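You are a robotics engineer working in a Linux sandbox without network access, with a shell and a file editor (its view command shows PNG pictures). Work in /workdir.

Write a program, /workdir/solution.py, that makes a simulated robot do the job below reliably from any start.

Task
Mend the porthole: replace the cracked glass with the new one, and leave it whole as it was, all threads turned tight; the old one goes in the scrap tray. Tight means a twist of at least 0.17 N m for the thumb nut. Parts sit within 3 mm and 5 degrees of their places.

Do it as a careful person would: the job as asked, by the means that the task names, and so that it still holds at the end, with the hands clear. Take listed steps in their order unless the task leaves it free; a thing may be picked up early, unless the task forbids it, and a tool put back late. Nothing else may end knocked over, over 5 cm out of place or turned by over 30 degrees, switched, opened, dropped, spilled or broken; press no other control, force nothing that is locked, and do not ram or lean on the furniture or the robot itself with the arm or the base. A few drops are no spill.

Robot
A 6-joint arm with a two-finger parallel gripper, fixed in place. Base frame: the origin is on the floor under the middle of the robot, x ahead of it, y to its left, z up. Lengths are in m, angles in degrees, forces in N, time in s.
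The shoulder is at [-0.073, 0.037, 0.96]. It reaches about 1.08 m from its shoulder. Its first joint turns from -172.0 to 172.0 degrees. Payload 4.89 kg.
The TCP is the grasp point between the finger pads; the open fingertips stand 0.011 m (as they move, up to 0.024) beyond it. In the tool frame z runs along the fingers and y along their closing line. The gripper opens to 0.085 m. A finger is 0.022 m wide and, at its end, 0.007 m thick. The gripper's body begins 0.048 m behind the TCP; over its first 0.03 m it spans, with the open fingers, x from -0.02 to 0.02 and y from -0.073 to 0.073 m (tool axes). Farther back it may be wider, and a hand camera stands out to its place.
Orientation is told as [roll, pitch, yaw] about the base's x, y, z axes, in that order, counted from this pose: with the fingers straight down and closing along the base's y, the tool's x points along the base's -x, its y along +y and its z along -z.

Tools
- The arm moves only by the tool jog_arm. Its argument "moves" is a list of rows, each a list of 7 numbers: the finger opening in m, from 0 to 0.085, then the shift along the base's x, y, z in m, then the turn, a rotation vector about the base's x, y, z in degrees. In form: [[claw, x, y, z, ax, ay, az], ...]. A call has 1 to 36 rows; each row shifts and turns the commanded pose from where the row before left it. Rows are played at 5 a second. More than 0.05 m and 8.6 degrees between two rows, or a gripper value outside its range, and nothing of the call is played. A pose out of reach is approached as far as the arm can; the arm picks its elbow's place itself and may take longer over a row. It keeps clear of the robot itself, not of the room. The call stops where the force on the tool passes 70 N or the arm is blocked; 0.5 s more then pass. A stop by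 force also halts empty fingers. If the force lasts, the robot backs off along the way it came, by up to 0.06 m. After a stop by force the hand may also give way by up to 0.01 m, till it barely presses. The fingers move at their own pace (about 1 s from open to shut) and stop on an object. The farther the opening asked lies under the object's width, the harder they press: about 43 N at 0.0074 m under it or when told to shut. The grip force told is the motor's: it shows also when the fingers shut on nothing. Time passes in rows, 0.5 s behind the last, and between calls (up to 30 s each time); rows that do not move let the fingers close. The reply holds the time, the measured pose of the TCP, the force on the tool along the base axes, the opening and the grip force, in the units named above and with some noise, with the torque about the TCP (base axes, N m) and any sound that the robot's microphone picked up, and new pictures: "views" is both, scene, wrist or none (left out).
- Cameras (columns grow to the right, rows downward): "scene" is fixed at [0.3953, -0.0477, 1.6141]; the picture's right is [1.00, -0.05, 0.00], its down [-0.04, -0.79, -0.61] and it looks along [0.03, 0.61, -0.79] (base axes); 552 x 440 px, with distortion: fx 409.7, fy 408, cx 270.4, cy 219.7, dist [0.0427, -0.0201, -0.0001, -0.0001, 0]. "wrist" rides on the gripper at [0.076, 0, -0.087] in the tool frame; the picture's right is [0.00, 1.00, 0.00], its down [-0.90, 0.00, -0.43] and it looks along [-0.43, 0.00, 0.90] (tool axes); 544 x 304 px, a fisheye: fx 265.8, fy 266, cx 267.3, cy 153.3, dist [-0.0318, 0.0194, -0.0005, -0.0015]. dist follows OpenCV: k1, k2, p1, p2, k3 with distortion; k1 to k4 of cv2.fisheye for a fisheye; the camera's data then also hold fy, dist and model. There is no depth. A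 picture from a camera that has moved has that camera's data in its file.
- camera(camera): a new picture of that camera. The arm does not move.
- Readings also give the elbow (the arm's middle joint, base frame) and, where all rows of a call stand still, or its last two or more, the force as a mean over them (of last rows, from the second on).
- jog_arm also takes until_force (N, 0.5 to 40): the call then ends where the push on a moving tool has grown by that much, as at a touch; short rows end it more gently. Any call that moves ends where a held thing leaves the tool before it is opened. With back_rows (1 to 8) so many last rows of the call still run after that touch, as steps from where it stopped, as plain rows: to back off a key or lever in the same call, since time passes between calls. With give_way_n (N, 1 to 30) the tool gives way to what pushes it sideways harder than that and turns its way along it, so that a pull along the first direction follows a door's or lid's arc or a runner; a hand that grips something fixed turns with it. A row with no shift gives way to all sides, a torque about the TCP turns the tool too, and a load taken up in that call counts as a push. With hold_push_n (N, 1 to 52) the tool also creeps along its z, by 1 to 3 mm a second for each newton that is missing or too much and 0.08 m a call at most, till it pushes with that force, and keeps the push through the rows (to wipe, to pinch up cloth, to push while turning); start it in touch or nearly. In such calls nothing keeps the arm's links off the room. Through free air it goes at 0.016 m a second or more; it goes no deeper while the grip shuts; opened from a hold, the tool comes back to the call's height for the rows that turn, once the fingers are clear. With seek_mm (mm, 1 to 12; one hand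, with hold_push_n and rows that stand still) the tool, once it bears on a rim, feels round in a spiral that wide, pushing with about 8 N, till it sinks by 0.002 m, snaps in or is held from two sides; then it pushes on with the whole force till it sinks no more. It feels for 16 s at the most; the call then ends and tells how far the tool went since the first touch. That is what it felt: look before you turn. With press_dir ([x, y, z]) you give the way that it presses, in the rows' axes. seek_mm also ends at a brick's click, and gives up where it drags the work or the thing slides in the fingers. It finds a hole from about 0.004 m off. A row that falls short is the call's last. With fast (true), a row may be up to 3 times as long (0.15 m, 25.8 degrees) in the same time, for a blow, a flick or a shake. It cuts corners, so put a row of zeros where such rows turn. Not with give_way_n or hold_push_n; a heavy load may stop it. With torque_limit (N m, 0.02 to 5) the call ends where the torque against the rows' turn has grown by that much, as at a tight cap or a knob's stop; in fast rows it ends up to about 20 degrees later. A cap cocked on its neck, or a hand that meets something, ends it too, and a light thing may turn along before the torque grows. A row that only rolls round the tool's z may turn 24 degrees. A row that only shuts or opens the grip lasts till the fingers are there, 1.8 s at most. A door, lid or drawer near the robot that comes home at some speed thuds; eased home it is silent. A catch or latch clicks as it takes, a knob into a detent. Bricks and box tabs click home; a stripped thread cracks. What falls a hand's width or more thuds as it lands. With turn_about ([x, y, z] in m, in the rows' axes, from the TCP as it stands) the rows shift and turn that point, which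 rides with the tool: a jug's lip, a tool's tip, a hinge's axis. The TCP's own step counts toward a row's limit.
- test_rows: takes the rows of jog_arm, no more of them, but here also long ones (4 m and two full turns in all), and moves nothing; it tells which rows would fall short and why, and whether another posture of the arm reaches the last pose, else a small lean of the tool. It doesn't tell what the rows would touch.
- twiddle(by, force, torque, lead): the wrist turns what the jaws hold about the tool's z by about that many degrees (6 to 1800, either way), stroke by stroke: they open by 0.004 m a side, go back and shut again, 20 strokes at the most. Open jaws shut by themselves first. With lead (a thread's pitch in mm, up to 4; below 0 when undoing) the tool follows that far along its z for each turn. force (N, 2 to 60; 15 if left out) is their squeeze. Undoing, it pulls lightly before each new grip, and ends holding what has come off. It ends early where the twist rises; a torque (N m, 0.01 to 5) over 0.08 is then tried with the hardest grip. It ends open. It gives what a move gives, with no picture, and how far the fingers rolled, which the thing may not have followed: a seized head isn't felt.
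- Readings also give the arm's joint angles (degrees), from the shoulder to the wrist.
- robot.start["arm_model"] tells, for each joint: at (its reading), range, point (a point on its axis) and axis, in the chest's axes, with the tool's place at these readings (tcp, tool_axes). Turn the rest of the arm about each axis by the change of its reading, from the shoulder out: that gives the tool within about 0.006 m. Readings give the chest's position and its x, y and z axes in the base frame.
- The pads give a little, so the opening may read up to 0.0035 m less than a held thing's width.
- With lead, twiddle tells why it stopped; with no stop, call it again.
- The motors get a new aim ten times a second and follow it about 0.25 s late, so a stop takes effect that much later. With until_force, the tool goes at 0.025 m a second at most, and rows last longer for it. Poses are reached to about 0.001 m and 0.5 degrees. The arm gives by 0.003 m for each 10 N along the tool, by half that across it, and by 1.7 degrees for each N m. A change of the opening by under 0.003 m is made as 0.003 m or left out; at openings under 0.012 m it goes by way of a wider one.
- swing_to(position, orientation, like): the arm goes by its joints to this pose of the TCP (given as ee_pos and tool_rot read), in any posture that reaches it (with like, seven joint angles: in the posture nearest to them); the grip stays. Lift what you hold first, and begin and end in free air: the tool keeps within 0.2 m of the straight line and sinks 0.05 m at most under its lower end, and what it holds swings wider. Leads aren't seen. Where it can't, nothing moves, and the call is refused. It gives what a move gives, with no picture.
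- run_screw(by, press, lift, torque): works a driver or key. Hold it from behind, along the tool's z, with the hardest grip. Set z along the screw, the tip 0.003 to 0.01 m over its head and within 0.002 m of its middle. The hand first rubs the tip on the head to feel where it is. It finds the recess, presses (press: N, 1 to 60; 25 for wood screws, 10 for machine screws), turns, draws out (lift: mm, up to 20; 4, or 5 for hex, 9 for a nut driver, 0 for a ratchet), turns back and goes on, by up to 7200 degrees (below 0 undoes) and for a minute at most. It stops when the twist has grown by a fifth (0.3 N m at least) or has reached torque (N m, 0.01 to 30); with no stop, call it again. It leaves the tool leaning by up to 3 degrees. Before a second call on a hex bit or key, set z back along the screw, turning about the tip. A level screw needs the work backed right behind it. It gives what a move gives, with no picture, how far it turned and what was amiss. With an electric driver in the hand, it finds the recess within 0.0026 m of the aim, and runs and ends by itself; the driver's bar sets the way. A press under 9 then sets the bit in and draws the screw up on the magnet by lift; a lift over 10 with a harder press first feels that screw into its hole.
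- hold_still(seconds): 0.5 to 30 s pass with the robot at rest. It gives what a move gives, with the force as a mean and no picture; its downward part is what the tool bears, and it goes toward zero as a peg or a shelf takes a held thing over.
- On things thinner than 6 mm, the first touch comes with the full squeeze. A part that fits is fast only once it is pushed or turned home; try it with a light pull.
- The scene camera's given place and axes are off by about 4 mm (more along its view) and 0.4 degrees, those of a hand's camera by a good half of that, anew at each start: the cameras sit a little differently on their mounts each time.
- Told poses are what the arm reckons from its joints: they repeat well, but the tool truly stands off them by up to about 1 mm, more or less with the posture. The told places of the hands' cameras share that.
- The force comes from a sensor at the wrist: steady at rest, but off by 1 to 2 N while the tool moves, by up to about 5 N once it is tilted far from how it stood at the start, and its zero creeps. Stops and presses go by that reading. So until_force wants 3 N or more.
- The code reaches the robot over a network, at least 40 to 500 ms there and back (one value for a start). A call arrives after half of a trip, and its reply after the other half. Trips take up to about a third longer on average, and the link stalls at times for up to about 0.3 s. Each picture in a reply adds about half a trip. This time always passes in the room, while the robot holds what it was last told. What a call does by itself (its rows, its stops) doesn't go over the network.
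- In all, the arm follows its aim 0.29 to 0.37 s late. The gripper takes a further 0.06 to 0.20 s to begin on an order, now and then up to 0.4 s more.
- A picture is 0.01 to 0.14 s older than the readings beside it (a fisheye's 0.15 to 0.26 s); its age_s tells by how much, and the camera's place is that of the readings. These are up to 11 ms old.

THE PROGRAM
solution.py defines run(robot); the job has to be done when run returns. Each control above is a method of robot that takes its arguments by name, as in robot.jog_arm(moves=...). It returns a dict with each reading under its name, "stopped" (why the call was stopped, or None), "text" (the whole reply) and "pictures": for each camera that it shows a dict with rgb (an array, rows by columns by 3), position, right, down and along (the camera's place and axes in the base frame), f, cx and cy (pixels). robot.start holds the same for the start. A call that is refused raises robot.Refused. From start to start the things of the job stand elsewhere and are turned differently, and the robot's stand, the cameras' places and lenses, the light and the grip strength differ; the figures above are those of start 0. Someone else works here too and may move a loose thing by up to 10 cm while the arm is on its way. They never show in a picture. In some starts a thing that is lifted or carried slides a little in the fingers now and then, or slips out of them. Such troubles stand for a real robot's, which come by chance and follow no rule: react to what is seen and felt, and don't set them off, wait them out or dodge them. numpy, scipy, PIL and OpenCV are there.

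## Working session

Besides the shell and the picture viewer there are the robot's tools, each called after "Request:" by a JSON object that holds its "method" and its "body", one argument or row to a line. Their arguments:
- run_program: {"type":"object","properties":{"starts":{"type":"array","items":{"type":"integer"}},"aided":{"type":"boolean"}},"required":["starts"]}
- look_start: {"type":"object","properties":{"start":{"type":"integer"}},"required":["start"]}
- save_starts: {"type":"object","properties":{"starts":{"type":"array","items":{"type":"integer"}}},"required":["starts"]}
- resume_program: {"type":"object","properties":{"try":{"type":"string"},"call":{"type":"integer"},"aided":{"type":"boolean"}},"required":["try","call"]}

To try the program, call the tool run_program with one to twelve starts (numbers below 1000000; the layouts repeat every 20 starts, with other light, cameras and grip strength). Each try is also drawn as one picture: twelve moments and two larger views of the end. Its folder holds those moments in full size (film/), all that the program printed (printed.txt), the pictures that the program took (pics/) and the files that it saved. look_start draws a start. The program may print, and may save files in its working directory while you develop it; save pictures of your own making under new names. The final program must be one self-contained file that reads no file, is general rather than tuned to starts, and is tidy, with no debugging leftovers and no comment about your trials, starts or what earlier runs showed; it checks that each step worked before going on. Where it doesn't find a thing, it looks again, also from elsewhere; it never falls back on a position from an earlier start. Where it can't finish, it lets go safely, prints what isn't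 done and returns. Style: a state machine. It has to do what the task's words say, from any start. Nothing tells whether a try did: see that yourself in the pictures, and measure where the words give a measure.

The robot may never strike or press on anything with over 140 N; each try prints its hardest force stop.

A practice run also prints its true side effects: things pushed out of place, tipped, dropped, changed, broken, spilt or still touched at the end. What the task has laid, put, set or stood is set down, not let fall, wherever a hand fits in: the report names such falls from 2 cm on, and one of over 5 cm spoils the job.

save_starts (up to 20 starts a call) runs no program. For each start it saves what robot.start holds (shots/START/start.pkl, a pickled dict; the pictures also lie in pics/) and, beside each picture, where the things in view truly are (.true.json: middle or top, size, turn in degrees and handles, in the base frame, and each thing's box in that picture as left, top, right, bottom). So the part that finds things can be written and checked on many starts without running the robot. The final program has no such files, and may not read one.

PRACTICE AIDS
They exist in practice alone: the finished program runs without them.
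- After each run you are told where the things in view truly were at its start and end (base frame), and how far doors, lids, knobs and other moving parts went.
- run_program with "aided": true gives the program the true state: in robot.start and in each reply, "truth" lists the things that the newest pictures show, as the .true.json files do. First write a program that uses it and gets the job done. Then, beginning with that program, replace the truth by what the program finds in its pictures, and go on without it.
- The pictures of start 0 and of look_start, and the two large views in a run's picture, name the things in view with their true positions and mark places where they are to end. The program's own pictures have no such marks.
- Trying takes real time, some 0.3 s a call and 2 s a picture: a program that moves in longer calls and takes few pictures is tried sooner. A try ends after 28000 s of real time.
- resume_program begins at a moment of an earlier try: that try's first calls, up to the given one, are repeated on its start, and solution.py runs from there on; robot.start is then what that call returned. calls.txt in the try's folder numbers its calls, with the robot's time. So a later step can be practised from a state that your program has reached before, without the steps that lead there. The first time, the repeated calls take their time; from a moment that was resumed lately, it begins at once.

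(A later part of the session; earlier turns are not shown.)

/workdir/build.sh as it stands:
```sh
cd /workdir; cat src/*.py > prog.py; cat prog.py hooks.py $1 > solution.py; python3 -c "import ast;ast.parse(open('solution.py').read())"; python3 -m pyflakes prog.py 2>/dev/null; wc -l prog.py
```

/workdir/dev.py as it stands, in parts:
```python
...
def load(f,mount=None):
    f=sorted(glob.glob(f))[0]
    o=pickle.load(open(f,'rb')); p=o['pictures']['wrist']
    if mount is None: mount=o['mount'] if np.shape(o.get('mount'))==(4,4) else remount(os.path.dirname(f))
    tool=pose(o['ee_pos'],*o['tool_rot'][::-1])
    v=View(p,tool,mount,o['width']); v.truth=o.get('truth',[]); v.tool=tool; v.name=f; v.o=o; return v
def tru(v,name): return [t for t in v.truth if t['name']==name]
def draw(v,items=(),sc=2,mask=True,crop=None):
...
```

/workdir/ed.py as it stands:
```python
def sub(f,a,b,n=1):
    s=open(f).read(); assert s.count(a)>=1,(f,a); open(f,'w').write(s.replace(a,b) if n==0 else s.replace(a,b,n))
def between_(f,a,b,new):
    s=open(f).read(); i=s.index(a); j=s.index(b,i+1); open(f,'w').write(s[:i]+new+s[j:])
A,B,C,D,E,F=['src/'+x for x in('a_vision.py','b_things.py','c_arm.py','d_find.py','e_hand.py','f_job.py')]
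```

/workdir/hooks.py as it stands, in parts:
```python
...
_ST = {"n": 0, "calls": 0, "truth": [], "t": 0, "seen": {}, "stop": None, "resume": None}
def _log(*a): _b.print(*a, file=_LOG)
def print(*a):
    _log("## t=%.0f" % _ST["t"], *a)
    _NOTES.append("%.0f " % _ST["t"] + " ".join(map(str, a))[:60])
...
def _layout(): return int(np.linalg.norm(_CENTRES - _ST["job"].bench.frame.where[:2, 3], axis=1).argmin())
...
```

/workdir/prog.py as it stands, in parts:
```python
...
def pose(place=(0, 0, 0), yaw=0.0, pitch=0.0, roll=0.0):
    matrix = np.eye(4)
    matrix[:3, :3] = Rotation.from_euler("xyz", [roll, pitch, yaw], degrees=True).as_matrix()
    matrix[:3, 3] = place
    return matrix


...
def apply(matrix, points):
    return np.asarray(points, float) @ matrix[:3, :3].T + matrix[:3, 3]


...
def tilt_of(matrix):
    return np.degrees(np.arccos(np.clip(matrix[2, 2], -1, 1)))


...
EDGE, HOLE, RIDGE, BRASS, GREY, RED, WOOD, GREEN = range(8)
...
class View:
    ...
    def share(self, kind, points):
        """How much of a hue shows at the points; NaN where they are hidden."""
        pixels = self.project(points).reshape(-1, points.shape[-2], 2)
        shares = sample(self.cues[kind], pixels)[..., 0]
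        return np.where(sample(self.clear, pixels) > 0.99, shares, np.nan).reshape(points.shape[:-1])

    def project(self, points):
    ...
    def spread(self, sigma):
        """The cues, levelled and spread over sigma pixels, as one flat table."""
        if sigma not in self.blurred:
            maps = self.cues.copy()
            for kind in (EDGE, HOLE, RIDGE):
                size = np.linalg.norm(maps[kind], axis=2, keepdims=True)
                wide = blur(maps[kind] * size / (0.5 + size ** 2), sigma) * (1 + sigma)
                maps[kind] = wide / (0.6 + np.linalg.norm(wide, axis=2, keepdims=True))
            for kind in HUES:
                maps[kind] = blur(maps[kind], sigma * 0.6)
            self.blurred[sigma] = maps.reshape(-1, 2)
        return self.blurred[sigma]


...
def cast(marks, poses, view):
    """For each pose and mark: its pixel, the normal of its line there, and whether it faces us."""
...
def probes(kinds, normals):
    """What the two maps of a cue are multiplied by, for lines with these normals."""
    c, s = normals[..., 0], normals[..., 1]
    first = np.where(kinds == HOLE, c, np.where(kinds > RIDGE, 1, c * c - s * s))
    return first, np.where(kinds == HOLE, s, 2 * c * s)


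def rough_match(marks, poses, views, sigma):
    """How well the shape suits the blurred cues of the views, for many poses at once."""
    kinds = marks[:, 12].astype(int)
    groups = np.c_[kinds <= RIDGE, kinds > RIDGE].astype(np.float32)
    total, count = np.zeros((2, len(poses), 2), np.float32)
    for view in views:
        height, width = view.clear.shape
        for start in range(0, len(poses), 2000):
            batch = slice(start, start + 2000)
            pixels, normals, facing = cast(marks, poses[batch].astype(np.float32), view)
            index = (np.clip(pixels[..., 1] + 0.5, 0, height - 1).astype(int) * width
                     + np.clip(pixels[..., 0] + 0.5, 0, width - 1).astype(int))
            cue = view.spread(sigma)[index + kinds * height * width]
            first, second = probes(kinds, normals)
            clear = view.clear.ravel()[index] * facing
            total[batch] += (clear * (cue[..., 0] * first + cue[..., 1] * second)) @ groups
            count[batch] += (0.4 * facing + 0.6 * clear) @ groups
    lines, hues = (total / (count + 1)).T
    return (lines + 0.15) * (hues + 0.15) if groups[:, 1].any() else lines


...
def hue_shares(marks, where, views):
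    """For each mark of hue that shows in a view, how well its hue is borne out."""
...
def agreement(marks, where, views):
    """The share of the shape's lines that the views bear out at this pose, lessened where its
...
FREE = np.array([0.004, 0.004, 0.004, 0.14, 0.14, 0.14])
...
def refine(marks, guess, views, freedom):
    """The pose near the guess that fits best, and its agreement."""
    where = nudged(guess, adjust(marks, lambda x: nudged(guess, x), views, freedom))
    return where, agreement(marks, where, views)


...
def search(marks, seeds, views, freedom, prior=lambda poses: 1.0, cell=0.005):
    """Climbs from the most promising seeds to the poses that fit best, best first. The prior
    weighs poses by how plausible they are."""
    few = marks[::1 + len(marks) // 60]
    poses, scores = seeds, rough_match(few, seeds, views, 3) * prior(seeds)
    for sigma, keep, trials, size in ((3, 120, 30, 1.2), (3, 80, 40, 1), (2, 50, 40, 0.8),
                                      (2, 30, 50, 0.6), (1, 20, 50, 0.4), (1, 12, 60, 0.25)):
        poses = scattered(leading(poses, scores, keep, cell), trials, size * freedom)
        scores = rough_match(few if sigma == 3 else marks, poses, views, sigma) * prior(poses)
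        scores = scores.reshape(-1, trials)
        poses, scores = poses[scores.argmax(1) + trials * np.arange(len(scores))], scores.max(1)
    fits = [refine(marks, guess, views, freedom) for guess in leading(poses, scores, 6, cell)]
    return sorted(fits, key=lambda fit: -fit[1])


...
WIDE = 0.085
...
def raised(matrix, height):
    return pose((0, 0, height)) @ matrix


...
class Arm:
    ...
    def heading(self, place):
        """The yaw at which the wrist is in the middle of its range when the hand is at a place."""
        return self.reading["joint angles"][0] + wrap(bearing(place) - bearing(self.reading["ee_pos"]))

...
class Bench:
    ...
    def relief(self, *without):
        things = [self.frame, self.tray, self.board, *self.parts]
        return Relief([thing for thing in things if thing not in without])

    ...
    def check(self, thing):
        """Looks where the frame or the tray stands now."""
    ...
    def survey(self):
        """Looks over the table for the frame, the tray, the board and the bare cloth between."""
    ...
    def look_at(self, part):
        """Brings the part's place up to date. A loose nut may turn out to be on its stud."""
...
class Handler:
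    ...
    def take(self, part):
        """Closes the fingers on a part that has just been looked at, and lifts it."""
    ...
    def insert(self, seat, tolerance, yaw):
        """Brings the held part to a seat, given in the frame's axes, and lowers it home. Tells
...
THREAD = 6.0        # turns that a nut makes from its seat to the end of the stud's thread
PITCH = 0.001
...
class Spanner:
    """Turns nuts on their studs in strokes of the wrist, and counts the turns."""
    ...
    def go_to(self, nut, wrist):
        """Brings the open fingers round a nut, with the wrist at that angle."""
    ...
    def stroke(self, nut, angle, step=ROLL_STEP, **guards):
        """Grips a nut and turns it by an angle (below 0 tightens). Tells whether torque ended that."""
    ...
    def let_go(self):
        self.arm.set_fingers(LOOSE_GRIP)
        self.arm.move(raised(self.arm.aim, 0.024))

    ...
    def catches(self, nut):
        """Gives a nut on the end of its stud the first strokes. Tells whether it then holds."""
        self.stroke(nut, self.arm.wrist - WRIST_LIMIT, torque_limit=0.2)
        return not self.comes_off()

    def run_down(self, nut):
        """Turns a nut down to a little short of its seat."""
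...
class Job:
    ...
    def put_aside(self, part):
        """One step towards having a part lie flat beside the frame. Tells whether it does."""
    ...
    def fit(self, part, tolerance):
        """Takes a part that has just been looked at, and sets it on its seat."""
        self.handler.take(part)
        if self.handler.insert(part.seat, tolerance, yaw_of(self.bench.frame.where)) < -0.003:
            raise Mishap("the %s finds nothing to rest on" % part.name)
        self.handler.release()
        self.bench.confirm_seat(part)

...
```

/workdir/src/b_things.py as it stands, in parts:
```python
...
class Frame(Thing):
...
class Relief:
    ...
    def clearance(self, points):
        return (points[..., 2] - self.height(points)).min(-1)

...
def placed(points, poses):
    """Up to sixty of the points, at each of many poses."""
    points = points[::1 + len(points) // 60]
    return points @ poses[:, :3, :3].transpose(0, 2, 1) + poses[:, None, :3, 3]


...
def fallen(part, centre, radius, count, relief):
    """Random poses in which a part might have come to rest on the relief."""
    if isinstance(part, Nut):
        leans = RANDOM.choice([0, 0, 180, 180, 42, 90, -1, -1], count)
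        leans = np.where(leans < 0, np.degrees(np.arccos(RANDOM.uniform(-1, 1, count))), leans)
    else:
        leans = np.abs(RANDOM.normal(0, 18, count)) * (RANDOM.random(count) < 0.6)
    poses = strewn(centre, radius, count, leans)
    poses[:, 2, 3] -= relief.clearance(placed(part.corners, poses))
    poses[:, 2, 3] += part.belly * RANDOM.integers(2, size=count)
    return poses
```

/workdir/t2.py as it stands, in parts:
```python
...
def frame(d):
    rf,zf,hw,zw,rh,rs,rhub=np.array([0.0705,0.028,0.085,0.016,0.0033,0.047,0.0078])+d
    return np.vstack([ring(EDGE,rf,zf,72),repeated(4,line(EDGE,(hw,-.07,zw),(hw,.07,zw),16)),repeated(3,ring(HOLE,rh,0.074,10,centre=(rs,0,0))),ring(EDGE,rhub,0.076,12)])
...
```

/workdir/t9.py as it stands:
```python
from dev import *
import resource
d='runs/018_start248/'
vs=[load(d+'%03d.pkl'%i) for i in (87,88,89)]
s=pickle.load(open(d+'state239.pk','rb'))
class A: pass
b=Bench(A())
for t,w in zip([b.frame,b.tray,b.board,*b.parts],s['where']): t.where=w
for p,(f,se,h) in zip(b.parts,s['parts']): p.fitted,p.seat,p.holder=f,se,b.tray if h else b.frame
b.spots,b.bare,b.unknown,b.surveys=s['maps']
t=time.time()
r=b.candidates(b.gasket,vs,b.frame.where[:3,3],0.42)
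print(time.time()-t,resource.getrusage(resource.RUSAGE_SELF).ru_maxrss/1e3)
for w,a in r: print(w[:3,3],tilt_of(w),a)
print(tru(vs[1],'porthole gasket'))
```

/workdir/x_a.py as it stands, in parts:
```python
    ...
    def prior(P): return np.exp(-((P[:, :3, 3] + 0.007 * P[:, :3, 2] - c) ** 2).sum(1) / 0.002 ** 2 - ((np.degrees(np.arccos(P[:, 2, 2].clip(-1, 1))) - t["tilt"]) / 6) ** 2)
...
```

```bash
cd /workdir && python3 - <<'E'
from ed import *
sub(A,'''    few = marks[::1 + len(marks) // 60]
    poses, scores = seeds, rough_match(few, seeds, views, 3) * prior(seeds)
''','''    few = marks[::1 + len(marks) // 60]
    poses, scores = seeds, np.concatenate([rough_match(few, batch, views, 3) * prior(batch)
                                           for batch in batches(seeds)])
''')
sub(A,'''    for view in views:
        height, width = view.clear.shape
        for start in range(0, len(poses), 2000):
            batch = slice(start, start + 2000)
            pixels, normals, facing = cast(marks, poses[batch].astype(np.float32), view)
            index = (np.clip(pixels[..., 1] + 0.5, 0, height - 1).astype(int) * width
                     + np.clip(pixels[..., 0] + 0.5, 0, width - 1).astype(int))
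            cue = view.spread(sigma)[index + kinds * height * width]
            first, second = probes(kinds, normals)
            clear = view.clear.ravel()[index] * facing
            total[batch] += (clear * (cue[..., 0] * first + cue[..., 1] * second)) @ groups
            count[batch] += (0.4 * facing + 0.6 * clear) @ groups
''','''    for view in views:
        height, width = view.clear.shape
        pixels, normals, facing = cast(marks, poses.astype(np.float32), view)
        index = (np.clip(pixels[..., 1] + 0.5, 0, height - 1).astype(int) * width
                 + np.clip(pixels[..., 0] + 0.5, 0, width - 1).astype(int))
        cue = view.spread(sigma)[index + kinds * height * width]
        first, second = probes(kinds, normals)
        clear = view.clear.ravel()[index] * facing
        total += (clear * (cue[..., 0] * first + cue[..., 1] * second)) @ groups
        count += (0.4 * facing + 0.6 * clear) @ groups
''')
sub(A,'''def rough_match(''','''def batches(poses):
    return np.array_split(poses, 1 + len(poses) // 2000)


def rough_match(''')
sub(A,"self.blurred[sigma] = maps.reshape(-1, 2)","self.blurred[sigma] = maps.reshape(-1, 2).astype(np.float16)")
sub(B,'''    poses[:, 2, 3] -= relief.clearance(placed(part.corners, poses))
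''','''    for batch in batches(poses):
        batch[:, 2, 3] -= relief.clearance(placed(part.corners, batch))
''')
E
python3 t9.py
cat > x_exp3.py <<'E'

def _show(job, tag):
    job.arm.opening = WIDE
    job.bench.check(job.bench.frame)
    out = []
    for n in job.bench.nuts:
        if not n.fitted: out.append("-"); continue
        t = min([t for t in _ST["truth"] if t["name"] == "thumb nut"], key=lambda t: np.linalg.norm(np.array(t["centre"]) - n.where[:3, 3]))
        out.append("%d z%.0f" % (t["yaw"], 1000 * t["centre"][2]))
    _log("PROF NUTS", tag, out, [(t["name"][9:], t["centre"], t["tilt"]) for t in _ST["truth"] if t["name"] in ("porthole guard", "porthole gasket", "porthole bezel")])
_CNT = {}
def _stroke(self, nut, angle, *a, f=Spanner.stroke, **k):
    w = self.arm.wrist; r = f(self, nut, angle, *a, **k); _CNT[nut] = _CNT.get(nut, 0) + self.arm.wrist - w; return r
Spanner.stroke = _stroke
def _prof(job, nut, total, step, limit=0.4, go=True):
    sp, arm = job.spanner, job.arm
    if go: sp.go_to(nut, -160 if total < 0 else 160)
    out = []; c = _CNT.get(nut, 0)
    for _ in range(int(abs(total / step))):
        sp.stroke(nut, np.sign(total) * step); tz = arm.reading["wrist_torque"][2] - sp.idle; out.append("%d" % round(100 * tz))
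        if abs(tz) > limit: break
    _log("PROF", nut.name, "from %.0f to %.0f:" % (c, _CNT[nut]), " ".join(out), "Fz", arm.reading["ft_force"][2]); return abs(tz) > limit
def _thread(job, nut):
    arm, bench, handler, spanner = job.arm, job.bench, job.handler, job.spanner
    bench.look_at(nut); handler.take(nut)
    start = raised(nut.seat, THREAD * PITCH)
    h = handler.insert(start, 0.0018, arm.heading(apply(bench.frame.where, start[:3, 3])) + 155)
    spanner.turns_out[nut] = THREAD; _CNT[nut] = 0
    _log("PROF catches", nut.name, "%.1f" % (1000 * h), spanner.catches(nut))
    handler.held, nut.fitted = None, True
    spanner.run_down(nut); spanner.let_go(); bench.check(bench.frame)
def _seat(job, nut, more=1):
    for _ in range(more):
        hit = _prof(job, nut, -320, 5 if more == 1 else 10)
        if hit: _prof(job, nut, 20, 5, go=False); _prof(job, nut, -40, 5, go=False)
        job.spanner.let_go(); _show(job, "seat")
        if hit: break
    job.spanner.turns_out[nut] = 0.0
def _aside(job, *parts):
    for part in parts:
        if part is job.bench.guard: job.bench.survey()
        while not job.put_aside(part): pass
def _refit(job, part):
    job.bench.look_at(part); job.fit(part, 0.003)
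def _E1(job):
    nut = job.bench.nuts[0]; _show(job, "start")
    for _ in range(3): _aside(job, nut); _thread(job, nut); _seat(job, nut)
def _all(job):
    for nut in job.bench.nuts: _thread(job, nut); _seat(job, nut)
def _E2(job): _show(job, "start"); _aside(job, *job.bench.nuts); _all(job)
def _E3(job):
    b = job.bench; _show(job, "start"); _aside(job, *b.nuts, b.guard)
    _thread(job, b.nuts[0]); _seat(job, b.nuts[0], 7)
def _E4(job):
    b = job.bench; _show(job, "start"); _aside(job, *b.nuts, b.guard); _refit(job, b.guard); _all(job)
def _E6(job):
    b = job.bench; _show(job, "start"); _aside(job, *b.nuts, b.guard, b.bezel); b.gasket.fitted = False
    _refit(job, b.bezel); _refit(job, b.guard); _all(job)
def _E5(job):
    arm, sp = job.arm, job.spanner
    _show(job, "down")
    for r in range(2):
        for nut in job.bench.nuts:
            sp.go_to(nut, -100)
            arm.reading = o = arm.robot.twiddle(by=500, force=20, torque=0.3, lead=1); arm.aim = arm.hand
            _log("PROF twiddle", o["text"].replace("\n", " | ")[:700]); sp.turns_out[nut] = 0.0; sp.let_go()
        _show(job, "twiddled")
    for nut in job.bench.nuts: _prof(job, nut, 30, 5); sp.let_go()
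_EARLY = {0: _E1, 1: _E2, 2: _E3, 3: _E4, 6: _E6}
def _rn(self, f=Job.remove_nuts):
    return _EARLY[_layout()](self) if _layout() in _EARLY else f(self)
_rn.__name__ = "remove_nuts"; Job.remove_nuts = _rn
def _tn(self): _E5(self)
_tn.__name__ = "tighten_nuts"; Job.tighten_nuts = _tn
def _fg(self): return self.find_tray
_fg.__name__ = "find_new_glass"
def _fg2(self, f=Job.find_new_glass): return self.find_tray if _layout() in _EARLY else f(self)
_fg2.__name__ = "find_new_glass"; Job.find_new_glass = _fg2
TIME_LIMIT = 1400
E
bash build.sh x_exp3.py
```

```text
3.641192674636841 253.42
[0.6805 0.4416 0.7754] 19.389891250272736 0.7458269401727703
[0.6806 0.4415 0.7756] 19.419437102837477 0.7431744940433929
[0.6428 0.6472 0.7836] 40.80627567114973 0.33324210733888204
[0.6592 0.6441 0.7617] 44.29558417006487 0.22375628958182098
[0.6309 0.6427 0.7751] 4.517745487845102e-06 0.17525467723371432
[0.6347 0.6346 0.7821] 45.93654962891864 0.1175232572663637
[{'name': 'porthole gasket', 'centre': [0.68, 0.442, 0.779], 'size': [0.058, 0.058, 0.008], 'yaw': -87.0, 'tilt': 19, 'foot_top_z': [0.762, 0.797]}]
1731 prog.py
```

Request:
{"method": "run_program", "body": {
  "starts": [260,261,262,263,266,272],
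  "aided": true
}}

```text
start 260: the program ran to its end; ended at 854 s after 400 calls; force stops 0; side effects: none; picture: runs/019_start260/film.png
truly, at the start (base frame, m): porthole frame middle [0.502, 0.466, 0.774], turned -97.0 degrees; glass middle [0.572, 0.324, 0.758], turned -171.0 degrees; porthole gasket middle [0.502, 0.466, 0.783], turned -97.0 degrees; porthole bezel middle [0.514, 0.464, 0.792], turned -97.0 degrees; porthole guard middle [0.514, 0.464, 0.806], turned -97.0 degrees; thumb nut middle [0.549, 0.46, 0.807], turned -97.0 degrees; thumb nut middle [0.484, 0.509, 0.807], turned -97.0 degrees; thumb nut middle [0.474, 0.428, 0.807], turned -97.0 degrees; cracked glass middle [0.502, 0.466, 0.776], turned -97.0 degrees; scrap top [0.535, 0.66, 0.744], turned -78.0 degrees
truly, at the end (base frame, m): porthole frame middle [0.502, 0.465, 0.774], turned -98.0 degrees; glass middle [0.572, 0.324, 0.758], turned -171.0 degrees; porthole gasket middle [0.502, 0.465, 0.783], turned -98.0 degrees; porthole bezel middle [0.514, 0.463, 0.792], turned -98.0 degrees; porthole guard middle [0.514, 0.463, 0.806], turned -98.0 degrees; thumb nut middle [0.549, 0.458, 0.807], turned 43.0 degrees; thumb nut middle [0.485, 0.508, 0.807], turned -98.0 degrees; thumb nut middle [0.473, 0.428, 0.807], turned -98.0 degrees; cracked glass middle [0.502, 0.465, 0.776], turned -98.0 degrees; scrap top [0.535, 0.66, 0.744], turned -78.0 degrees; scrap tray middle [0.535, 0.66, 0.756], turned -78.0 degrees; porthole parts board middle [0.618, 0.229, 0.745], turned -93.0 degrees; leaflet middle [0.91, 0.479, 0.873], turned -89.0 degrees; duster middle [0.648, 0.819, 0.76], its own corners [[0.53, 0.824, 0.741], [0.651, 0.878, 0.741], [0.76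, 0.739, 0.765], [0.728, 0.833, 0.758]], 21% lying open; white plug middle [0.546, 0.085, 0.746], turned -90.0 degrees
cpu 20 1 notes; 850 Done: the porthole has its new glass and is tight; the old g

start 261: the program ran to its end; ended at 561 s after 403 calls; force stops 0; side effects: none; picture: runs/019_start261/film.png
truly, at the start (base frame, m): porthole frame middle [0.531, 0.366, 0.774], turned -84.0 degrees; glass middle [0.69, 0.198, 0.758], turned -148.0 degrees; porthole gasket middle [0.531, 0.366, 0.783], turned -84.0 degrees; porthole bezel middle [0.543, 0.367, 0.792], turned -84.0 degrees; porthole guard middle [0.543, 0.367, 0.806], turned -84.0 degrees; thumb nut middle [0.578, 0.371, 0.807], turned -84.0 degrees; thumb nut middle [0.504, 0.405, 0.807], turned -84.0 degrees; thumb nut middle [0.512, 0.324, 0.807], turned -84.0 degrees; cracked glass middle [0.531, 0.366, 0.776], turned -84.0 degrees; scrap top [0.621, 0.577, 0.744], turned -106.0 degrees; porthole parts board middle [0.691, 0.132, 0.745], turned -92.0 degrees; white plug middle [0.596, -0.015, 0.746], turned -90.0 degrees; white plug middle [0.596, -0.045, 0.746], turned -90.0 degrees; red plug middle [0.598, -0.075, 0.746], turned -90.0 degrees; white lead middle [0.698, -0.03, 0.743]; red plug middle [0.598, -0.105, 0.746], turned -90.0 degrees
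truly, at the end (base frame, m): porthole frame middle [0.531, 0.366, 0.774], turned -84.0 degrees; glass middle [0.69, 0.198, 0.758], turned -148.0 degrees; porthole gasket middle [0.531, 0.366, 0.783], turned -84.0 degrees; porthole bezel middle [0.543, 0.367, 0.792], turned -84.0 degrees; porthole guard middle [0.543, 0.367, 0.806], turned -84.0 degrees; thumb nut middle [0.578, 0.371, 0.807], turned -84.0 degrees; thumb nut middle [0.504, 0.405, 0.807], turned -84.0 degrees; thumb nut middle [0.512, 0.324, 0.807], turned -84.0 degrees; cracked glass middle [0.531, 0.366, 0.776], turned -84.0 degrees; scrap top [0.621, 0.577, 0.744], turned -106.0 degrees; scrap tray middle [0.621, 0.577, 0.756], turned -106.0 degrees; porthole parts board middle [0.691, 0.132, 0.745], turned -92.0 degrees; leaflet middle [0.948, 0.351, 0.873], turned -89.0 degrees
cpu 181 101 notes; 558 Not done: find porthole, find new glass, find tray, remove n

start 262: the program ran to its end; ended at 1357 s after 449 calls; force stops 0; side effects: none; picture: runs/019_start262/film.png
truly, at the start (base frame, m): porthole frame middle [0.573, 0.47, 0.774], turned -78.0 degrees; glass middle [0.557, 0.308, 0.755], turned -69.0 degrees; porthole gasket middle [0.573, 0.47, 0.783], turned -78.0 degrees; porthole bezel middle [0.585, 0.473, 0.792], turned -78.0 degrees; porthole guard middle [0.585, 0.473, 0.806], turned -78.0 degrees; thumb nut middle [0.619, 0.48, 0.807], turned -78.0 degrees; thumb nut middle [0.542, 0.505, 0.807], turned -78.0 degrees; thumb nut middle [0.559, 0.426, 0.807], turned -78.0 degrees; cracked glass middle [0.573, 0.47, 0.776], turned -78.0 degrees; scrap top [0.672, 0.661, 0.744], turned -96.0 degrees; porthole parts board middle [0.675, 0.23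, 0.745], turned -90.0 degrees; white plug middle [0.596, 0.085, 0.746], turned -90.0 degrees; white plug middle [0.596, 0.055, 0.746], turned -90.0 degrees; red plug middle [0.598, 0.025, 0.746], turned -90.0 degrees; white lead middle [0.698, 0.07, 0.743]; red plug middle [0.598, -0.005, 0.746], turned -90.0 degrees
truly, at the end (base frame, m): porthole frame middle [0.573, 0.47, 0.774], turned -78.0 degrees; glass middle [0.557, 0.31, 0.755], turned -73.0 degrees; porthole gasket middle [0.573, 0.47, 0.783], turned -78.0 degrees; porthole bezel middle [0.585, 0.472, 0.792], turned -78.0 degrees; porthole guard middle [0.433, 0.425, 0.75], turned -78.0 degrees; thumb nut middle [0.619, 0.48, 0.807], turned 120.0 degrees; thumb nut middle [0.525, 0.584, 0.747], turned -44.0 degrees; thumb nut middle [0.51, 0.319, 0.747], turned -105.0 degrees; cracked glass middle [0.573, 0.47, 0.776], turned -78.0 degrees; scrap top [0.672, 0.661, 0.744], turned -96.0 degrees; scrap tray middle [0.672, 0.661, 0.756], turned -96.0 degrees; porthole parts board middle [0.675, 0.23, 0.745], turned -90.0 degrees; leaflet middle [0.949, 0.459, 0.873], turned -94.0 degrees; duster middle [0.698, 0.819, 0.76], its own corners [[0.58, 0.824, 0.741], [0.701, 0.878, 0.741], [0.81, 0.739, 0.765], [0.778, 0.833, 0.758]], 21% lying open; white plug middle [0.596, 0.085, 0.746], turned -90.0 degrees
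cpu 173 8 notes; 1353 Done: the porthole has its new glass and is tight; the old g

start 263: the program ran to its end; ended at 927 s after 369 calls; force stops 0; side effects: none; picture: runs/019_start263/film.png
truly, at the start (base frame, m): porthole frame middle [0.708, 0.563, 0.774], turned -92.0 degrees; glass middle [0.513, 0.438, 0.756], turned 106.0 degrees; porthole gasket middle [0.708, 0.563, 0.783], turned -92.0 degrees; porthole bezel middle [0.72, 0.562, 0.792], turned -92.0 degrees; porthole guard middle [0.72, 0.562, 0.806], turned -92.0 degrees; thumb nut middle [0.755, 0.561, 0.807], turned -92.0 degrees; thumb nut middle [0.686, 0.604, 0.807], turned -92.0 degrees; thumb nut middle [0.683, 0.523, 0.807], turned -92.0 degrees; cracked glass middle [0.708, 0.563, 0.776], turned -92.0 degrees; scrap top [0.523, 0.766, 0.744], turned -82.0 degrees; yellow plug middle [0.548, 0.005, 0.746], turned -90.0 degrees; orange plug middle [0.548, 0.035, 0.746], turned -90.0 degrees; yellow plug middle [0.548, -0.025, 0.746], turned -90.0 degrees; orange plug middle [0.548, 0.065, 0.746], turned -90.0 degrees; blue plug middle [0.548, -0.055, 0.746], turned -90.0 degrees; red plug middle [0.548, 0.095, 0.746], turned -90.0 degrees
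truly, at the end (base frame, m): porthole frame middle [0.709, 0.563, 0.774], turned -92.0 degrees; glass middle [0.513, 0.438, 0.756], turned 106.0 degrees; porthole gasket middle [0.709, 0.563, 0.783], turned -93.0 degrees; porthole bezel middle [0.72, 0.562, 0.792], turned -93.0 degrees; porthole guard middle [0.72, 0.563, 0.806], turned -91.0 degrees; thumb nut middle [0.756, 0.561, 0.807], turned 133.0 degrees; thumb nut middle [0.687, 0.605, 0.807], turned 141.0 degrees; thumb nut middle [0.683, 0.523, 0.807], turned 131.0 degrees; cracked glass middle [0.709, 0.563, 0.776], turned -93.0 degrees; scrap top [0.523, 0.766, 0.744], turned -82.0 degrees; leaflet middle [0.915, 0.535, 0.873], turned -90.0 degrees; porthole parts board middle [0.637, 0.332, 0.745], turned -87.0 degrees; scrap tray middle [0.523, 0.766, 0.756], turned -82.0 degrees; duster middle [0.648, 0.919, 0.76], its own corners [[0.53, 0.924, 0.741], [0.651, 0.978, 0.741], [0.76, 0.839, 0.765], [0.728, 0.933, 0.758]], 21% lying open; white lead middle [0.648, 0.17, 0.743]
cpu 24 1 notes; 923 Done: the porthole has its new glass and is tight; the old g

start 266: the program ran to its end; ended at 921 s after 381 calls; force stops 0; side effects: none; picture: runs/019_start266/film.png
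truly, at the start (base frame, m): porthole frame middle [0.567, 0.465, 0.774], turned -85.0 degrees; glass middle [0.671, 0.29, 0.758], turned 87.0 degrees; porthole gasket middle [0.567, 0.465, 0.783], turned -85.0 degrees; porthole bezel middle [0.579, 0.466, 0.792], turned -85.0 degrees; porthole guard middle [0.579, 0.466, 0.806], turned -85.0 degrees; thumb nut middle [0.614, 0.469, 0.807], turned -85.0 degrees; thumb nut middle [0.54, 0.503, 0.807], turned -85.0 degrees; thumb nut middle [0.547, 0.422, 0.807], turned -85.0 degrees; cracked glass middle [0.567, 0.465, 0.776], turned -85.0 degrees; scrap top [0.625, 0.659, 0.744], turned -93.0 degrees
truly, at the end (base frame, m): porthole frame middle [0.566, 0.464, 0.774], turned -84.0 degrees; glass middle [0.671, 0.29, 0.758], turned 87.0 degrees; porthole gasket middle [0.567, 0.465, 0.783], turned -84.0 degrees; porthole bezel middle [0.578, 0.466, 0.792], turned -84.0 degrees; porthole guard middle [0.578, 0.466, 0.806], turned -83.0 degrees; thumb nut middle [0.613, 0.469, 0.807], turned 122.0 degrees; thumb nut middle [0.539, 0.503, 0.807], turned 127.0 degrees; thumb nut middle [0.547, 0.422, 0.807], turned 119.0 degrees; cracked glass middle [0.566, 0.465, 0.776], turned -85.0 degrees; scrap top [0.625, 0.659, 0.744], turned -93.0 degrees; scrap tray middle [0.625, 0.659, 0.756], turned -93.0 degrees; porthole parts board middle [0.631, 0.224, 0.745], turned -90.0 degrees; leaflet middle [0.891, 0.399, 0.873], turned -91.0 degrees; duster middle [0.648, 0.819, 0.76], its own corners [[0.53, 0.824, 0.741], [0.651, 0.878, 0.741], [0.76, 0.739, 0.765], [0.728, 0.833, 0.758]], 21% lying open; white plug middle [0.546, 0.085, 0.746], turned -90.0 degrees; white lead middle [0.648, 0.07, 0.743]
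cpu 28 1 notes; 917 Done: the porthole has its new glass and is tight; the old g

start 272: the program ran to its end; ended at 1199 s after 371 calls; force stops 0; side effects: none; picture: runs/019_start272/film.png
truly, at the start (base frame, m): porthole frame middle [0.641, 0.427, 0.774], turned -85.0 degrees; glass middle [0.651, 0.276, 0.758], turned -47.0 degrees; porthole gasket middle [0.641, 0.427, 0.783], turned -85.0 degrees; porthole bezel middle [0.653, 0.428, 0.792], turned -85.0 degrees; porthole guard middle [0.653, 0.428, 0.806], turned -85.0 degrees; thumb nut middle [0.688, 0.431, 0.807], turned -85.0 degrees; thumb nut middle [0.615, 0.466, 0.807], turned -85.0 degrees; thumb nut middle [0.621, 0.385, 0.807], turned -85.0 degrees; cracked glass middle [0.641, 0.427, 0.776], turned -85.0 degrees; scrap top [0.619, 0.616, 0.744], turned -97.0 degrees; porthole parts board middle [0.643, 0.196, 0.745], turned -94.0 degrees; white plug middle [0.546, 0.035, 0.746], turned -90.0 degrees; white plug middle [0.546, 0.005, 0.746], turned -90.0 degrees; red plug middle [0.548, -0.025, 0.746], turned -90.0 degrees; red plug middle [0.548, -0.055, 0.746], turned -90.0 degrees; white lead middle [0.648, 0.02, 0.743]
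truly, at the end (base frame, m): porthole frame middle [0.641, 0.428, 0.774], turned -85.0 degrees; glass middle [0.641, 0.428, 0.776], turned -42.0 degrees; porthole gasket middle [0.642, 0.428, 0.783], turned -85.0 degrees; porthole bezel middle [0.653, 0.429, 0.792], turned -85.0 degrees; porthole guard middle [0.653, 0.428, 0.806], turned -85.0 degrees; thumb nut middle [0.688, 0.432, 0.807], turned 16.0 degrees; thumb nut middle [0.614, 0.466, 0.807], turned 156.0 degrees; thumb nut middle [0.621, 0.385, 0.808], turned -121.0 degrees; cracked glass middle [0.62, 0.616, 0.752], turned -97.0 degrees; scrap top [0.619, 0.616, 0.744], turned -97.0 degrees; porthole parts board middle [0.643, 0.196, 0.745], turned -94.0 degrees; scrap tray middle [0.619, 0.616, 0.756], turned -97.0 degrees; leaflet middle [0.916, 0.396, 0.873], turned -88.0 degrees; white plug middle [0.546, 0.035, 0.746], turned -90.0 degrees; white lead middle [0.648, 0.02, 0.743]; duster middle [0.648, 0.769, 0.76], its own corners [[0.53, 0.774, 0.741], [0.651, 0.828, 0.741], [0.76, 0.689, 0.765], [0.728, 0.783, 0.758]], 21% lying open
cpu 54 2 notes; 1194 Done: the porthole has its new glass and is tight; the old g
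```

```bash
cd /workdir && for s in 260 262 263 266 272; do echo "=== $s"; grep "^PROF\|^##" runs/019_start$s/log.txt | cut -c1-420 | sed 's/\[(.guard.*//; s/\[(.gasket.*//' | head -40; done; echo; head -30 runs/019_start261/log.txt | cut -c1-200
```

```text
=== 260
PROF NUTS start ['-97 z807', '-97 z807', '-97 z807'] 
PROF catches first nut 0.4 True
PROF first nut from 2030 to 2349: 2 1 0 2 1 2 3 1 0 1 1 3 2 2 0 2 1 2 2 1 1 8 11 15 20 24 25 37 29 20 13 6 18 37 30 25 13 5 20 36 30 23 15 5 16 36 30 23 15 5 18 37 30 22 15 7 16 37 29 21 16 7 16 36 Fz 0.8
PROF NUTS seat ['132 z807', '-97 z807', '-98 z807'] 
PROF catches first nut 0.3 True
PROF first nut from 2030 to 2350: 3 3 3 2 2 4 3 2 3 3 2 3 2 2 4 4 2 3 4 3 4 2 3 4 3 2 3 2 2 1 2 2 2 3 2 3 2 1 2 3 3 2 3 3 1 2 2 1 2 1 3 1 3 2 3 3 2 3 2 3 3 3 4 4 Fz -2.5
PROF NUTS seat ['170 z808', '-98 z807', '-98 z807'] 
PROF catches first nut -0.0 True
PROF first nut from 2030 to 2350: 3 2 0 3 4 2 2 2 2 2 2 3 3 2 2 3 2 1 3 3 4 8 11 17 22 26 28 35 28 20 14 5 21 32 26 22 14 4 21 35 27 19 13 2 24 37 28 21 13 6 21 33 27 23 13 4 23 33 25 20 13 3 23 38 Fz 0.0
PROF NUTS seat ['43 z807', '-98 z807', '-98 z807'] 
## t=850 Done: the porthole has its new glass and is tight; the old glass is in the tray.
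=== 262
PROF NUTS start ['-78 z807', '-78 z807', '-78 z807'] 
## t=273 remove nuts: the held part slipped out of the fingers
PROF NUTS start ['-', '-', '-'] 
## t=317 remove nuts: the hand finds no room for the third nut
PROF NUTS start ['-', '-', '-'] 
## t=461 remove nuts: the fingers did not close on the third nut
PROF NUTS start ['-', '-', '-'] 
## t=616 remove nuts: the fingers did not close on the third nut
PROF NUTS start ['-', '-', '-'] 
## t=760 remove nuts: the third nut cannot be taken where it lies
PROF NUTS start ['-', '-', '-'] 
## t=902 remove nuts: the fingers did not close on the third nut
PROF NUTS start ['-', '-', '-'] 
## t=1098 remove nuts: the fingers did not close on the first nut
PROF NUTS start ['-', '-', '-'] 
PROF catches first nut 0.7 True
PROF first nut from 2031 to 2350: 0 2 0 1 1 2 2 1 1 0 10 18 23 11 39 25 10 39 26 10 39 25 11 38 26 11 38 26 10 38 21 9 Fz -0.4
PROF NUTS seat ['120 z807', '-', '-'] 
PROF first nut from 2350 to 2380: 24 12 41 Fz -1.1
PROF first nut from 2380 to 2361: -23 -26 -20 -17 Fz -0.6
PROF first nut from 2361 to 2400: 19 24 25 35 35 27 18 12 Fz -0.6
PROF NUTS seat ['120 z807', '-', '-'] 
## t=1353 Done: the porthole has its new glass and is tight; the old glass is in the tray.
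=== 263
PROF NUTS start ['-92 z807', '-92 z807', '-92 z807'] 
PROF catches first nut -0.1 True
PROF first nut from 2031 to 2350: 2 4 2 2 4 2 3 4 3 4 4 3 4 4 3 4 3 3 4 4 4 3 9 12 17 23 24 34 29 22 14 15 38 37 31 21 12 17 36 38 26 23 13 14 38 38 30 21 14 17 38 38 31 22 14 16 37 39 30 21 13 15 36 37 Fz 0.1
PROF NUTS seat ['133 z807', '-', '-'] 
PROF catches second nut 0.0 True
PROF second nut from 2030 to 2195: 2 3 2 3 2 1 2 3 2 2 3 3 2 5 3 4 3 2 3 3 5 10 17 17 23 25 40 32 24 18 6 26 45 Fz 0.2
PROF second nut from 2195 to 2176: -20 -26 -24 -21 Fz 0.5
PROF second nut from 2176 to 2195: 22 25 25 45 Fz -0.1
PROF NUTS seat ['133 z807', '141 z807', '-'] 
PROF catches third nut 0.9 True
PROF third nut from 2030 to 2170: 3 2 2 2 3 4 3 2 3 3 2 2 2 3 4 5 4 3 4 3 6 11 16 21 25 28 27 47 Fz 0.3
PROF third nut from 2170 to 2151: -20 -26 -26 -21 Fz 0.4
PROF third nut from 2151 to 2170: 25 29 27 47 Fz -0.1
PROF NUTS seat ['133 z807', '141 z807', '131 z807'] 
## t=923 Done: the porthole has its new glass and is tight; the old glass is in the tray.
=== 266
PROF NUTS start ['-85 z807', '-85 z807', '-85 z807'] 
PROF catches first nut -0.4 True
PROF first nut from 2031 to 2210: 1 2 3 5 3 1 1 3 1 2 1 0 5 2 3 2 3 2 2 3 5 10 15 20 17 8 24 26 31 38 32 24 15 10 33 40 Fz -1.5
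PROF first nut from 2210 to 2191: -12 -25 -24 -20 Fz -1.2
PROF first nut from 2191 to 2230: 21 26 30 38 31 23 16 11 Fz -1.2
PROF NUTS seat ['122 z807', '-', '-'] 
PROF catches second nut 0.8 True
PROF second nut from 2031 to 2180: 2 1 3 3 4 4 3 4 3 4 5 2 6 6 4 3 4 8 4 4 9 13 19 18 10 20 24 27 28 41 Fz -1.4
PROF second nut from 2180 to 2161: -18 -23 -22 -18 Fz -1.5
PROF second nut from 2161 to 2180: 25 29 28 41 Fz -1.3
PROF NUTS seat ['122 z807', '127 z807', '-'] 
PROF catches third nut 1.4 True
PROF third nut from 2031 to 2180: 1 2 3 4 3 1 1 3 2 3 3 2 3 2 3 4 3 4 5 5 7 13 20 22 20 14 13 28 28 43 Fz -1.4
PROF third nut from 2180 to 2161: -22 -27 -26 -21 Fz -1.3
PROF third nut from 2161 to 2180: 19 28 28 42 Fz -1.8
PROF NUTS seat ['122 z807', '127 z807', '119 z807'] 
## t=917 Done: the porthole has its new glass and is tight; the old glass is in the tray.
=== 272
## t=378 remove bezel: the held part slipped out of the fingers
PROF NUTS down ['-103 z808', '-111 z808', '-123 z808'] 
PROF twiddle time: 1017.0 | ee_pos: [0.6878, 0.4314, 0.8313] | tool_rot: [0.0, 0.1, -63.3] | ft_force: [0.3, 0.3, 0.4] | mean force: [0.44, -0.09, 0.25] | wrist_torque: [-0.04, 0.04, 0.01] | width: 0.0373 | grip_force: 0.0 | joint angles: [24.3, 45.6, 0.0, 72.4, 118.0, 89.9, 87.6] | elbow: [0.3341, 0.131, 1.2569] | chest position: [0.0, 0.0, 0.96] | chest axes: [[1.0, 0.0, 0.0], [0.0, 1.0, 0.0], [0.0, 0.0, 1.0]] | fi
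PROF twiddle time: 1043.9 | ee_pos: [0.6143, 0.4662, 0.8313] | tool_rot: [0.0, 0.1, 47.0] | ft_force: [0.4, -0.4, 0.3] | mean force: [0.33, -0.02, 0.18] | wrist_torque: [0.06, 0.04, 0.03] | width: 0.0375 | grip_force: 0.2 | joint angles: [29.4, 41.1, 0.0, 80.8, 121.8, 90.0, -17.5] | elbow: [0.3001, 0.143, 1.2799] | chest position: [0.0, 0.0, 0.96] | chest axes: [[1.0, 0.0, 0.0], [0.0, 1.0, 0.0], [0.0, 0.0, 1.0]] | fi
PROF twiddle time: 1068.0 | ee_pos: [0.6209, 0.3852, 0.831] | tool_rot: [0.0, 0.0, 128.1] | ft_force: [-0.1, -0.2, 0.3] | mean force: [0.08, -0.08, 0.06] | wrist_torque: [0.03, -0.04, 0.02] | width: 0.0373 | grip_force: 0.0 | joint angles: [23.1, 36.1, 0.0, 89.9, 126.0, 90.0, -104.9] | elbow: [0.287, 0.1049, 1.304] | chest position: [0.0, 0.0, 0.96] | chest axes: [[1.0, 0.0, 0.0], [0.0, 1.0, 0.0], [0.0, 0.0, 1.0]] | 
PROF NUTS twiddled ['12 z807', '127 z807', '-155 z808'] 
PROF twiddle time: 1095.4 | ee_pos: [0.688, 0.4313, 0.8307] | tool_rot: [0.1, 0.0, 115.4] | ft_force: [-0.2, 0.0, 0.2] | mean force: [-0.04, 0.04, 0.36] | wrist_torque: [0.0, -0.05, 0.04] | width: 0.0373 | grip_force: 0.2 | joint angles: [24.4, 45.7, 0.0, 72.3, 117.9, 90.0, -91.0] | elbow: [0.3339, 0.1319, 1.2571] | chest position: [0.0, 0.0, 0.96] | chest axes: [[1.0, 0.0, 0.0], [0.0, 1.0, 0.0], [0.0, 0.0, 1.0]] | f
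PROF twiddle time: 1117.1 | ee_pos: [0.6142, 0.4668, 0.8311] | tool_rot: [0.0, 0.1, 108.7] | ft_force: [-0.2, 0.6, -0.2] | mean force: [-0.02, 0.24, 0.05] | wrist_torque: [-0.1, -0.02, 0.02] | width: 0.0373 | grip_force: 0.0 | joint angles: [29.5, 41.1, 0.0, 80.8, 121.8, 90.1, -79.3] | elbow: [0.3, 0.1438, 1.2801] | chest position: [0.0, 0.0, 0.96] | chest axes: [[1.0, 0.0, 0.0], [0.0, 1.0, 0.0], [0.0, 0.0, 1.0]] | f
PROF twiddle time: 1139.0 | ee_pos: [0.6209, 0.3858, 0.8313] | tool_rot: [0.0, 0.1, 98.4] | ft_force: [-0.1, 0.0, 0.6] | mean force: [-0.08, 0.03, 0.33] | wrist_torque: [0.0, -0.02, 0.02] | width: 0.0373 | grip_force: 0.1 | joint angles: [23.2, 36.1, 0.0, 89.9, 126.0, 90.1, -75.2] | elbow: [0.2869, 0.1049, 1.3039] | chest position: [0.0, 0.0, 0.96] | chest axes: [[1.0, 0.0, 0.0], [0.0, 1.0, 0.0], [0.0, 0.0, 1.0]] | f
PROF NUTS twiddled ['12 z807', '127 z807', '-155 z808'] 
PROF first nut from -294 to -324: -7 -11 -30 -38 -33 -26 Fz 0.5
PROF second nut from -294 to -323: 12 -10 -14 -18 -8 -13 Fz 0.4
PROF third nut from -295 to -325: -3 -4 -5 -4 -5 -7 Fz 0.4
## t=1194 Done: the porthole has its new glass and is tight; the old glass is in the tray.

== STATE find_porthole t=0 call 0
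  pic 0
SPOT frame r=0.70 [532.2 367.9 740.0 y-174.5 t0.0] 0.67 err [1.2, 1.9, 0.5] tilt 0
  c2 t=3.6 n=7  [0.5324, 0.3681, 0.9402] [-0.1, -0.1, 21.8] F [0.0, -0.5, 0.3] Tz 0.0 w 0.0852 0.1 q7 3.2 
  pic 1
SPOT frame r=0.01 [532.5 367.3 740.0 y-174.6 t0.0] 0.34 err [1.5, 1.3, 0.5] tilt 0
SPOT frame r=0.14 [529.1 363.0 740.0 y-174.8 t0.0] 0.37 err [-1.9, -3.0, 0.5] tilt 0
## t=4 find porthole: the porthole is not where it seemed to be
== STATE recover t=4 call 2
  c3 t=5.0 n=1  [0.5324, 0.3678, 0.9402] [-0.1, -0.1, 21.8] F [-0.2, -0.5, 0.4] Tz 0.0 w 0.0852 0.0 q7 3.2 
  c4 t=6.4 n=3  [0.5322, 0.3678, 0.975] [-0.1, -0.2, 21.8] F [0.2, 0.0, 0.0] Tz -0.02 w 0.0852 0.0 q7 3.2 
== STATE find_porthole t=6 call 4
  pic 2
SPOT frame r=0.70 [532.7 367.7 740.0 y-174.3 t0.0] 0.63 err [1.7, 1.7, 0.5] tilt 0
  c6 t=9.2 n=3  [0.5323, 0.3676, 0.9399] [-0.1, 0.1, 25.0] F [0.0, 0.1, -0.2] Tz 0.02 w 0.0852 0.0 q7 0.0 
  pic 3
SPOT frame r=0.01 [529.7 362.6 740.0 y-175.0 t0.0] 0.36 err [-1.4, -3.4, 0.5] tilt 0
SPOT frame r=0.14 [528.7 362.8 740.0 y-174.6 t0.0] 0.38 err [-2.3, -3.2, 0.5] tilt 0
## t=9 find porthole: the porthole is not where it seemed to be
== STATE recover t=9 call 6
  c7 t=10.6 n=1  [0.5323, 0.3676, 0.94] [-0.1, 0.1, 25.0] F [0.0, 0.1, -0.3] Tz 0.02 w 0.0852 0.1 q7 0.0 
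  c8 t=11.9 n=3  [0.5325, 0.3679, 0.9747] [-0.1, 0.0, 25.0] F [0.1, -0.3, 0.3] Tz 0.0 w 0.0852 0.1 q7 0.0 
== STATE find_porthole t=12 call 8
  pic 4
SPOT frame r=0.70 [532.3 368.0 740.0 y-173.8 t0.0] 0.62 err [1.3, 2.1, 0.5] tilt 0
  c10 t=14.8 n=3  [0.5322, 0.3679, 0.9405] [-0.1, 0.1, 25.0] F [-0.1, 0.2, 1.3] Tz 0.01 w 0.0852 0.1 q7 0.0 
  pic 5
SPOT frame r=0.01 [530.1 362.9 740.0 y-177.1 t0.0] 0.33 err [-0.9, -3.1, 0.5] tilt 0
SPOT frame r=0.14 [530.3 363.2 740.0 y-172.1 t0.0] 0.33 err [-0.6, -2.8, 0.5] tilt 0
## t=15 find porthole: the porthole is not where it seemed to be
```

```bash
cd /workdir && cat > t9.py <<'E'
from dev import *
d='runs/019_start261/'
v=load(d+'001.pkl')
t=tru(v,'porthole frame')[0]; T=pose([*t['centre'][:2],0.74],t['yaw']+90)
print(t, agreement(Frame.marks,T,[v]), np.mean(hue_shares(Frame.marks,T,[v])))
for kind in (BRASS,WOOD):
    m=Frame.marks[Frame.marks[:,12]==kind]; print(kind,np.nanmean(v.share(kind,apply(T,m[:,:3]))))
    px=v.project(apply(T,m[:,:3])).astype(int); c=v.rgb[px[:,1],px[:,0]]; print(np.median(c,0),np.median(np.log((c[:,0]+3)/(c[:,1]+3))),np.median(np.log((c[:,1]+3)/(c[:,2]+3))))
W,s=refine(Frame.marks,T,[v],FREE); print(W[:3,3],tilt_of(W),s)
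cv2.imwrite('v/a.png',draw(v,[(Frame.marks,T)],sc=2))
o=pickle.load(open('runs/019_start272/020.pkl','rb'))
import glob
seen={}
for f in sorted(glob.glob('runs/019_start272/0*.pkl')):
    for t in pickle.load(open(f,'rb')).get('truth',[]):
        if 'glass' in t['name']: seen[t['name']]=t
print(seen)
E
python3 t9.py; for s in 019_start272 019_start266 018_start244 018_start240 018_start241; do echo $s; grep LOWER runs/$s/log.txt | tr '\n' ';'; echo; done
```

```text
{'name': 'porthole frame', 'centre': [0.531, 0.366, 0.774], 'size': [0.17, 0.17, 0.069], 'yaw': -84.0, 'tilt': 0, 'foot_top_z': [0.74, 0.809]} 0.14803182915209467 0.9136631
3 0.9064616
[151. 121.  57.] 0.22314355 0.7015507
6 0.92446524
[114.   88.5  70. ] 0.26718676 0.25310332
[0.5322 0.3661 0.7328] 1.093648962615809 0.7231564342234966
{'glass': {'name': 'glass', 'centre': [0.641, 0.428, 0.776], 'size': [0.052, 0.052, 0.016], 'yaw': -42.0, 'tilt': 0, 'foot_top_z': [0.768, 0.784]}, 'cracked glass': {'name': 'cracked glass', 'centre': [0.62, 0.616, 0.752], 'size': [0.052, 0.052, 0.016], 'yaw': -97.0, 'tilt': 0, 'foot_top_z': [0.744, 0.76]}}
019_start272
LOWER first nut 0.3;LOWER second nut 0.3;LOWER third nut 0.0;LOWER guard -0.6;LOWER bezel 7.2;LOWER cracked glass 0.1;LOWER new glass 0.5;LOWER bezel 0.4;LOWER guard 0.6;LOWER first nut -0.1;LOWER second nut 0.5;LOWER third nut 1.2;
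019_start266
LOWER first nut 0.3;LOWER second nut 0.5;LOWER third nut -0.2;LOWER guard -0.7;LOWER bezel 7.8;LOWER bezel 1.8;LOWER guard 1.5;LOWER first nut -0.4;LOWER second nut 0.8;LOWER third nut 1.4;
018_start244
LOWER first nut -0.4;LOWER second nut 0.1;LOWER third nut -0.6;LOWER guard -0.8;LOWER bezel 6.7;LOWER cracked glass 0.1;LOWER new glass 0.8;LOWER bezel 0.4;LOWER guard 0.7;LOWER first nut 2.9;LOWER first nut 1.1;LOWER second nut 1.0;LOWER third nut 1.0;
018_start240
LOWER first nut 0.1;LOWER second nut 0.3;LOWER third nut 0.1;LOWER guard 1.9;LOWER bezel 7.6;LOWER cracked glass 0.3;LOWER new glass 1.0;LOWER bezel 0.5;LOWER guard 0.8;LOWER first nut -0.1;LOWER second nut 0.4;LOWER third nut 0.7;
018_start241
LOWER first nut 0.3;LOWER second nut 0.4;LOWER third nut 0.1;LOWER guard -0.2;LOWER bezel 7.6;LOWER cracked glass -0.0;LOWER new glass 0.6;LOWER bezel 0.3;LOWER guard 0.7;LOWER first nut 0.2;LOWER second nut 0.8;LOWER third nut 0.5;
```

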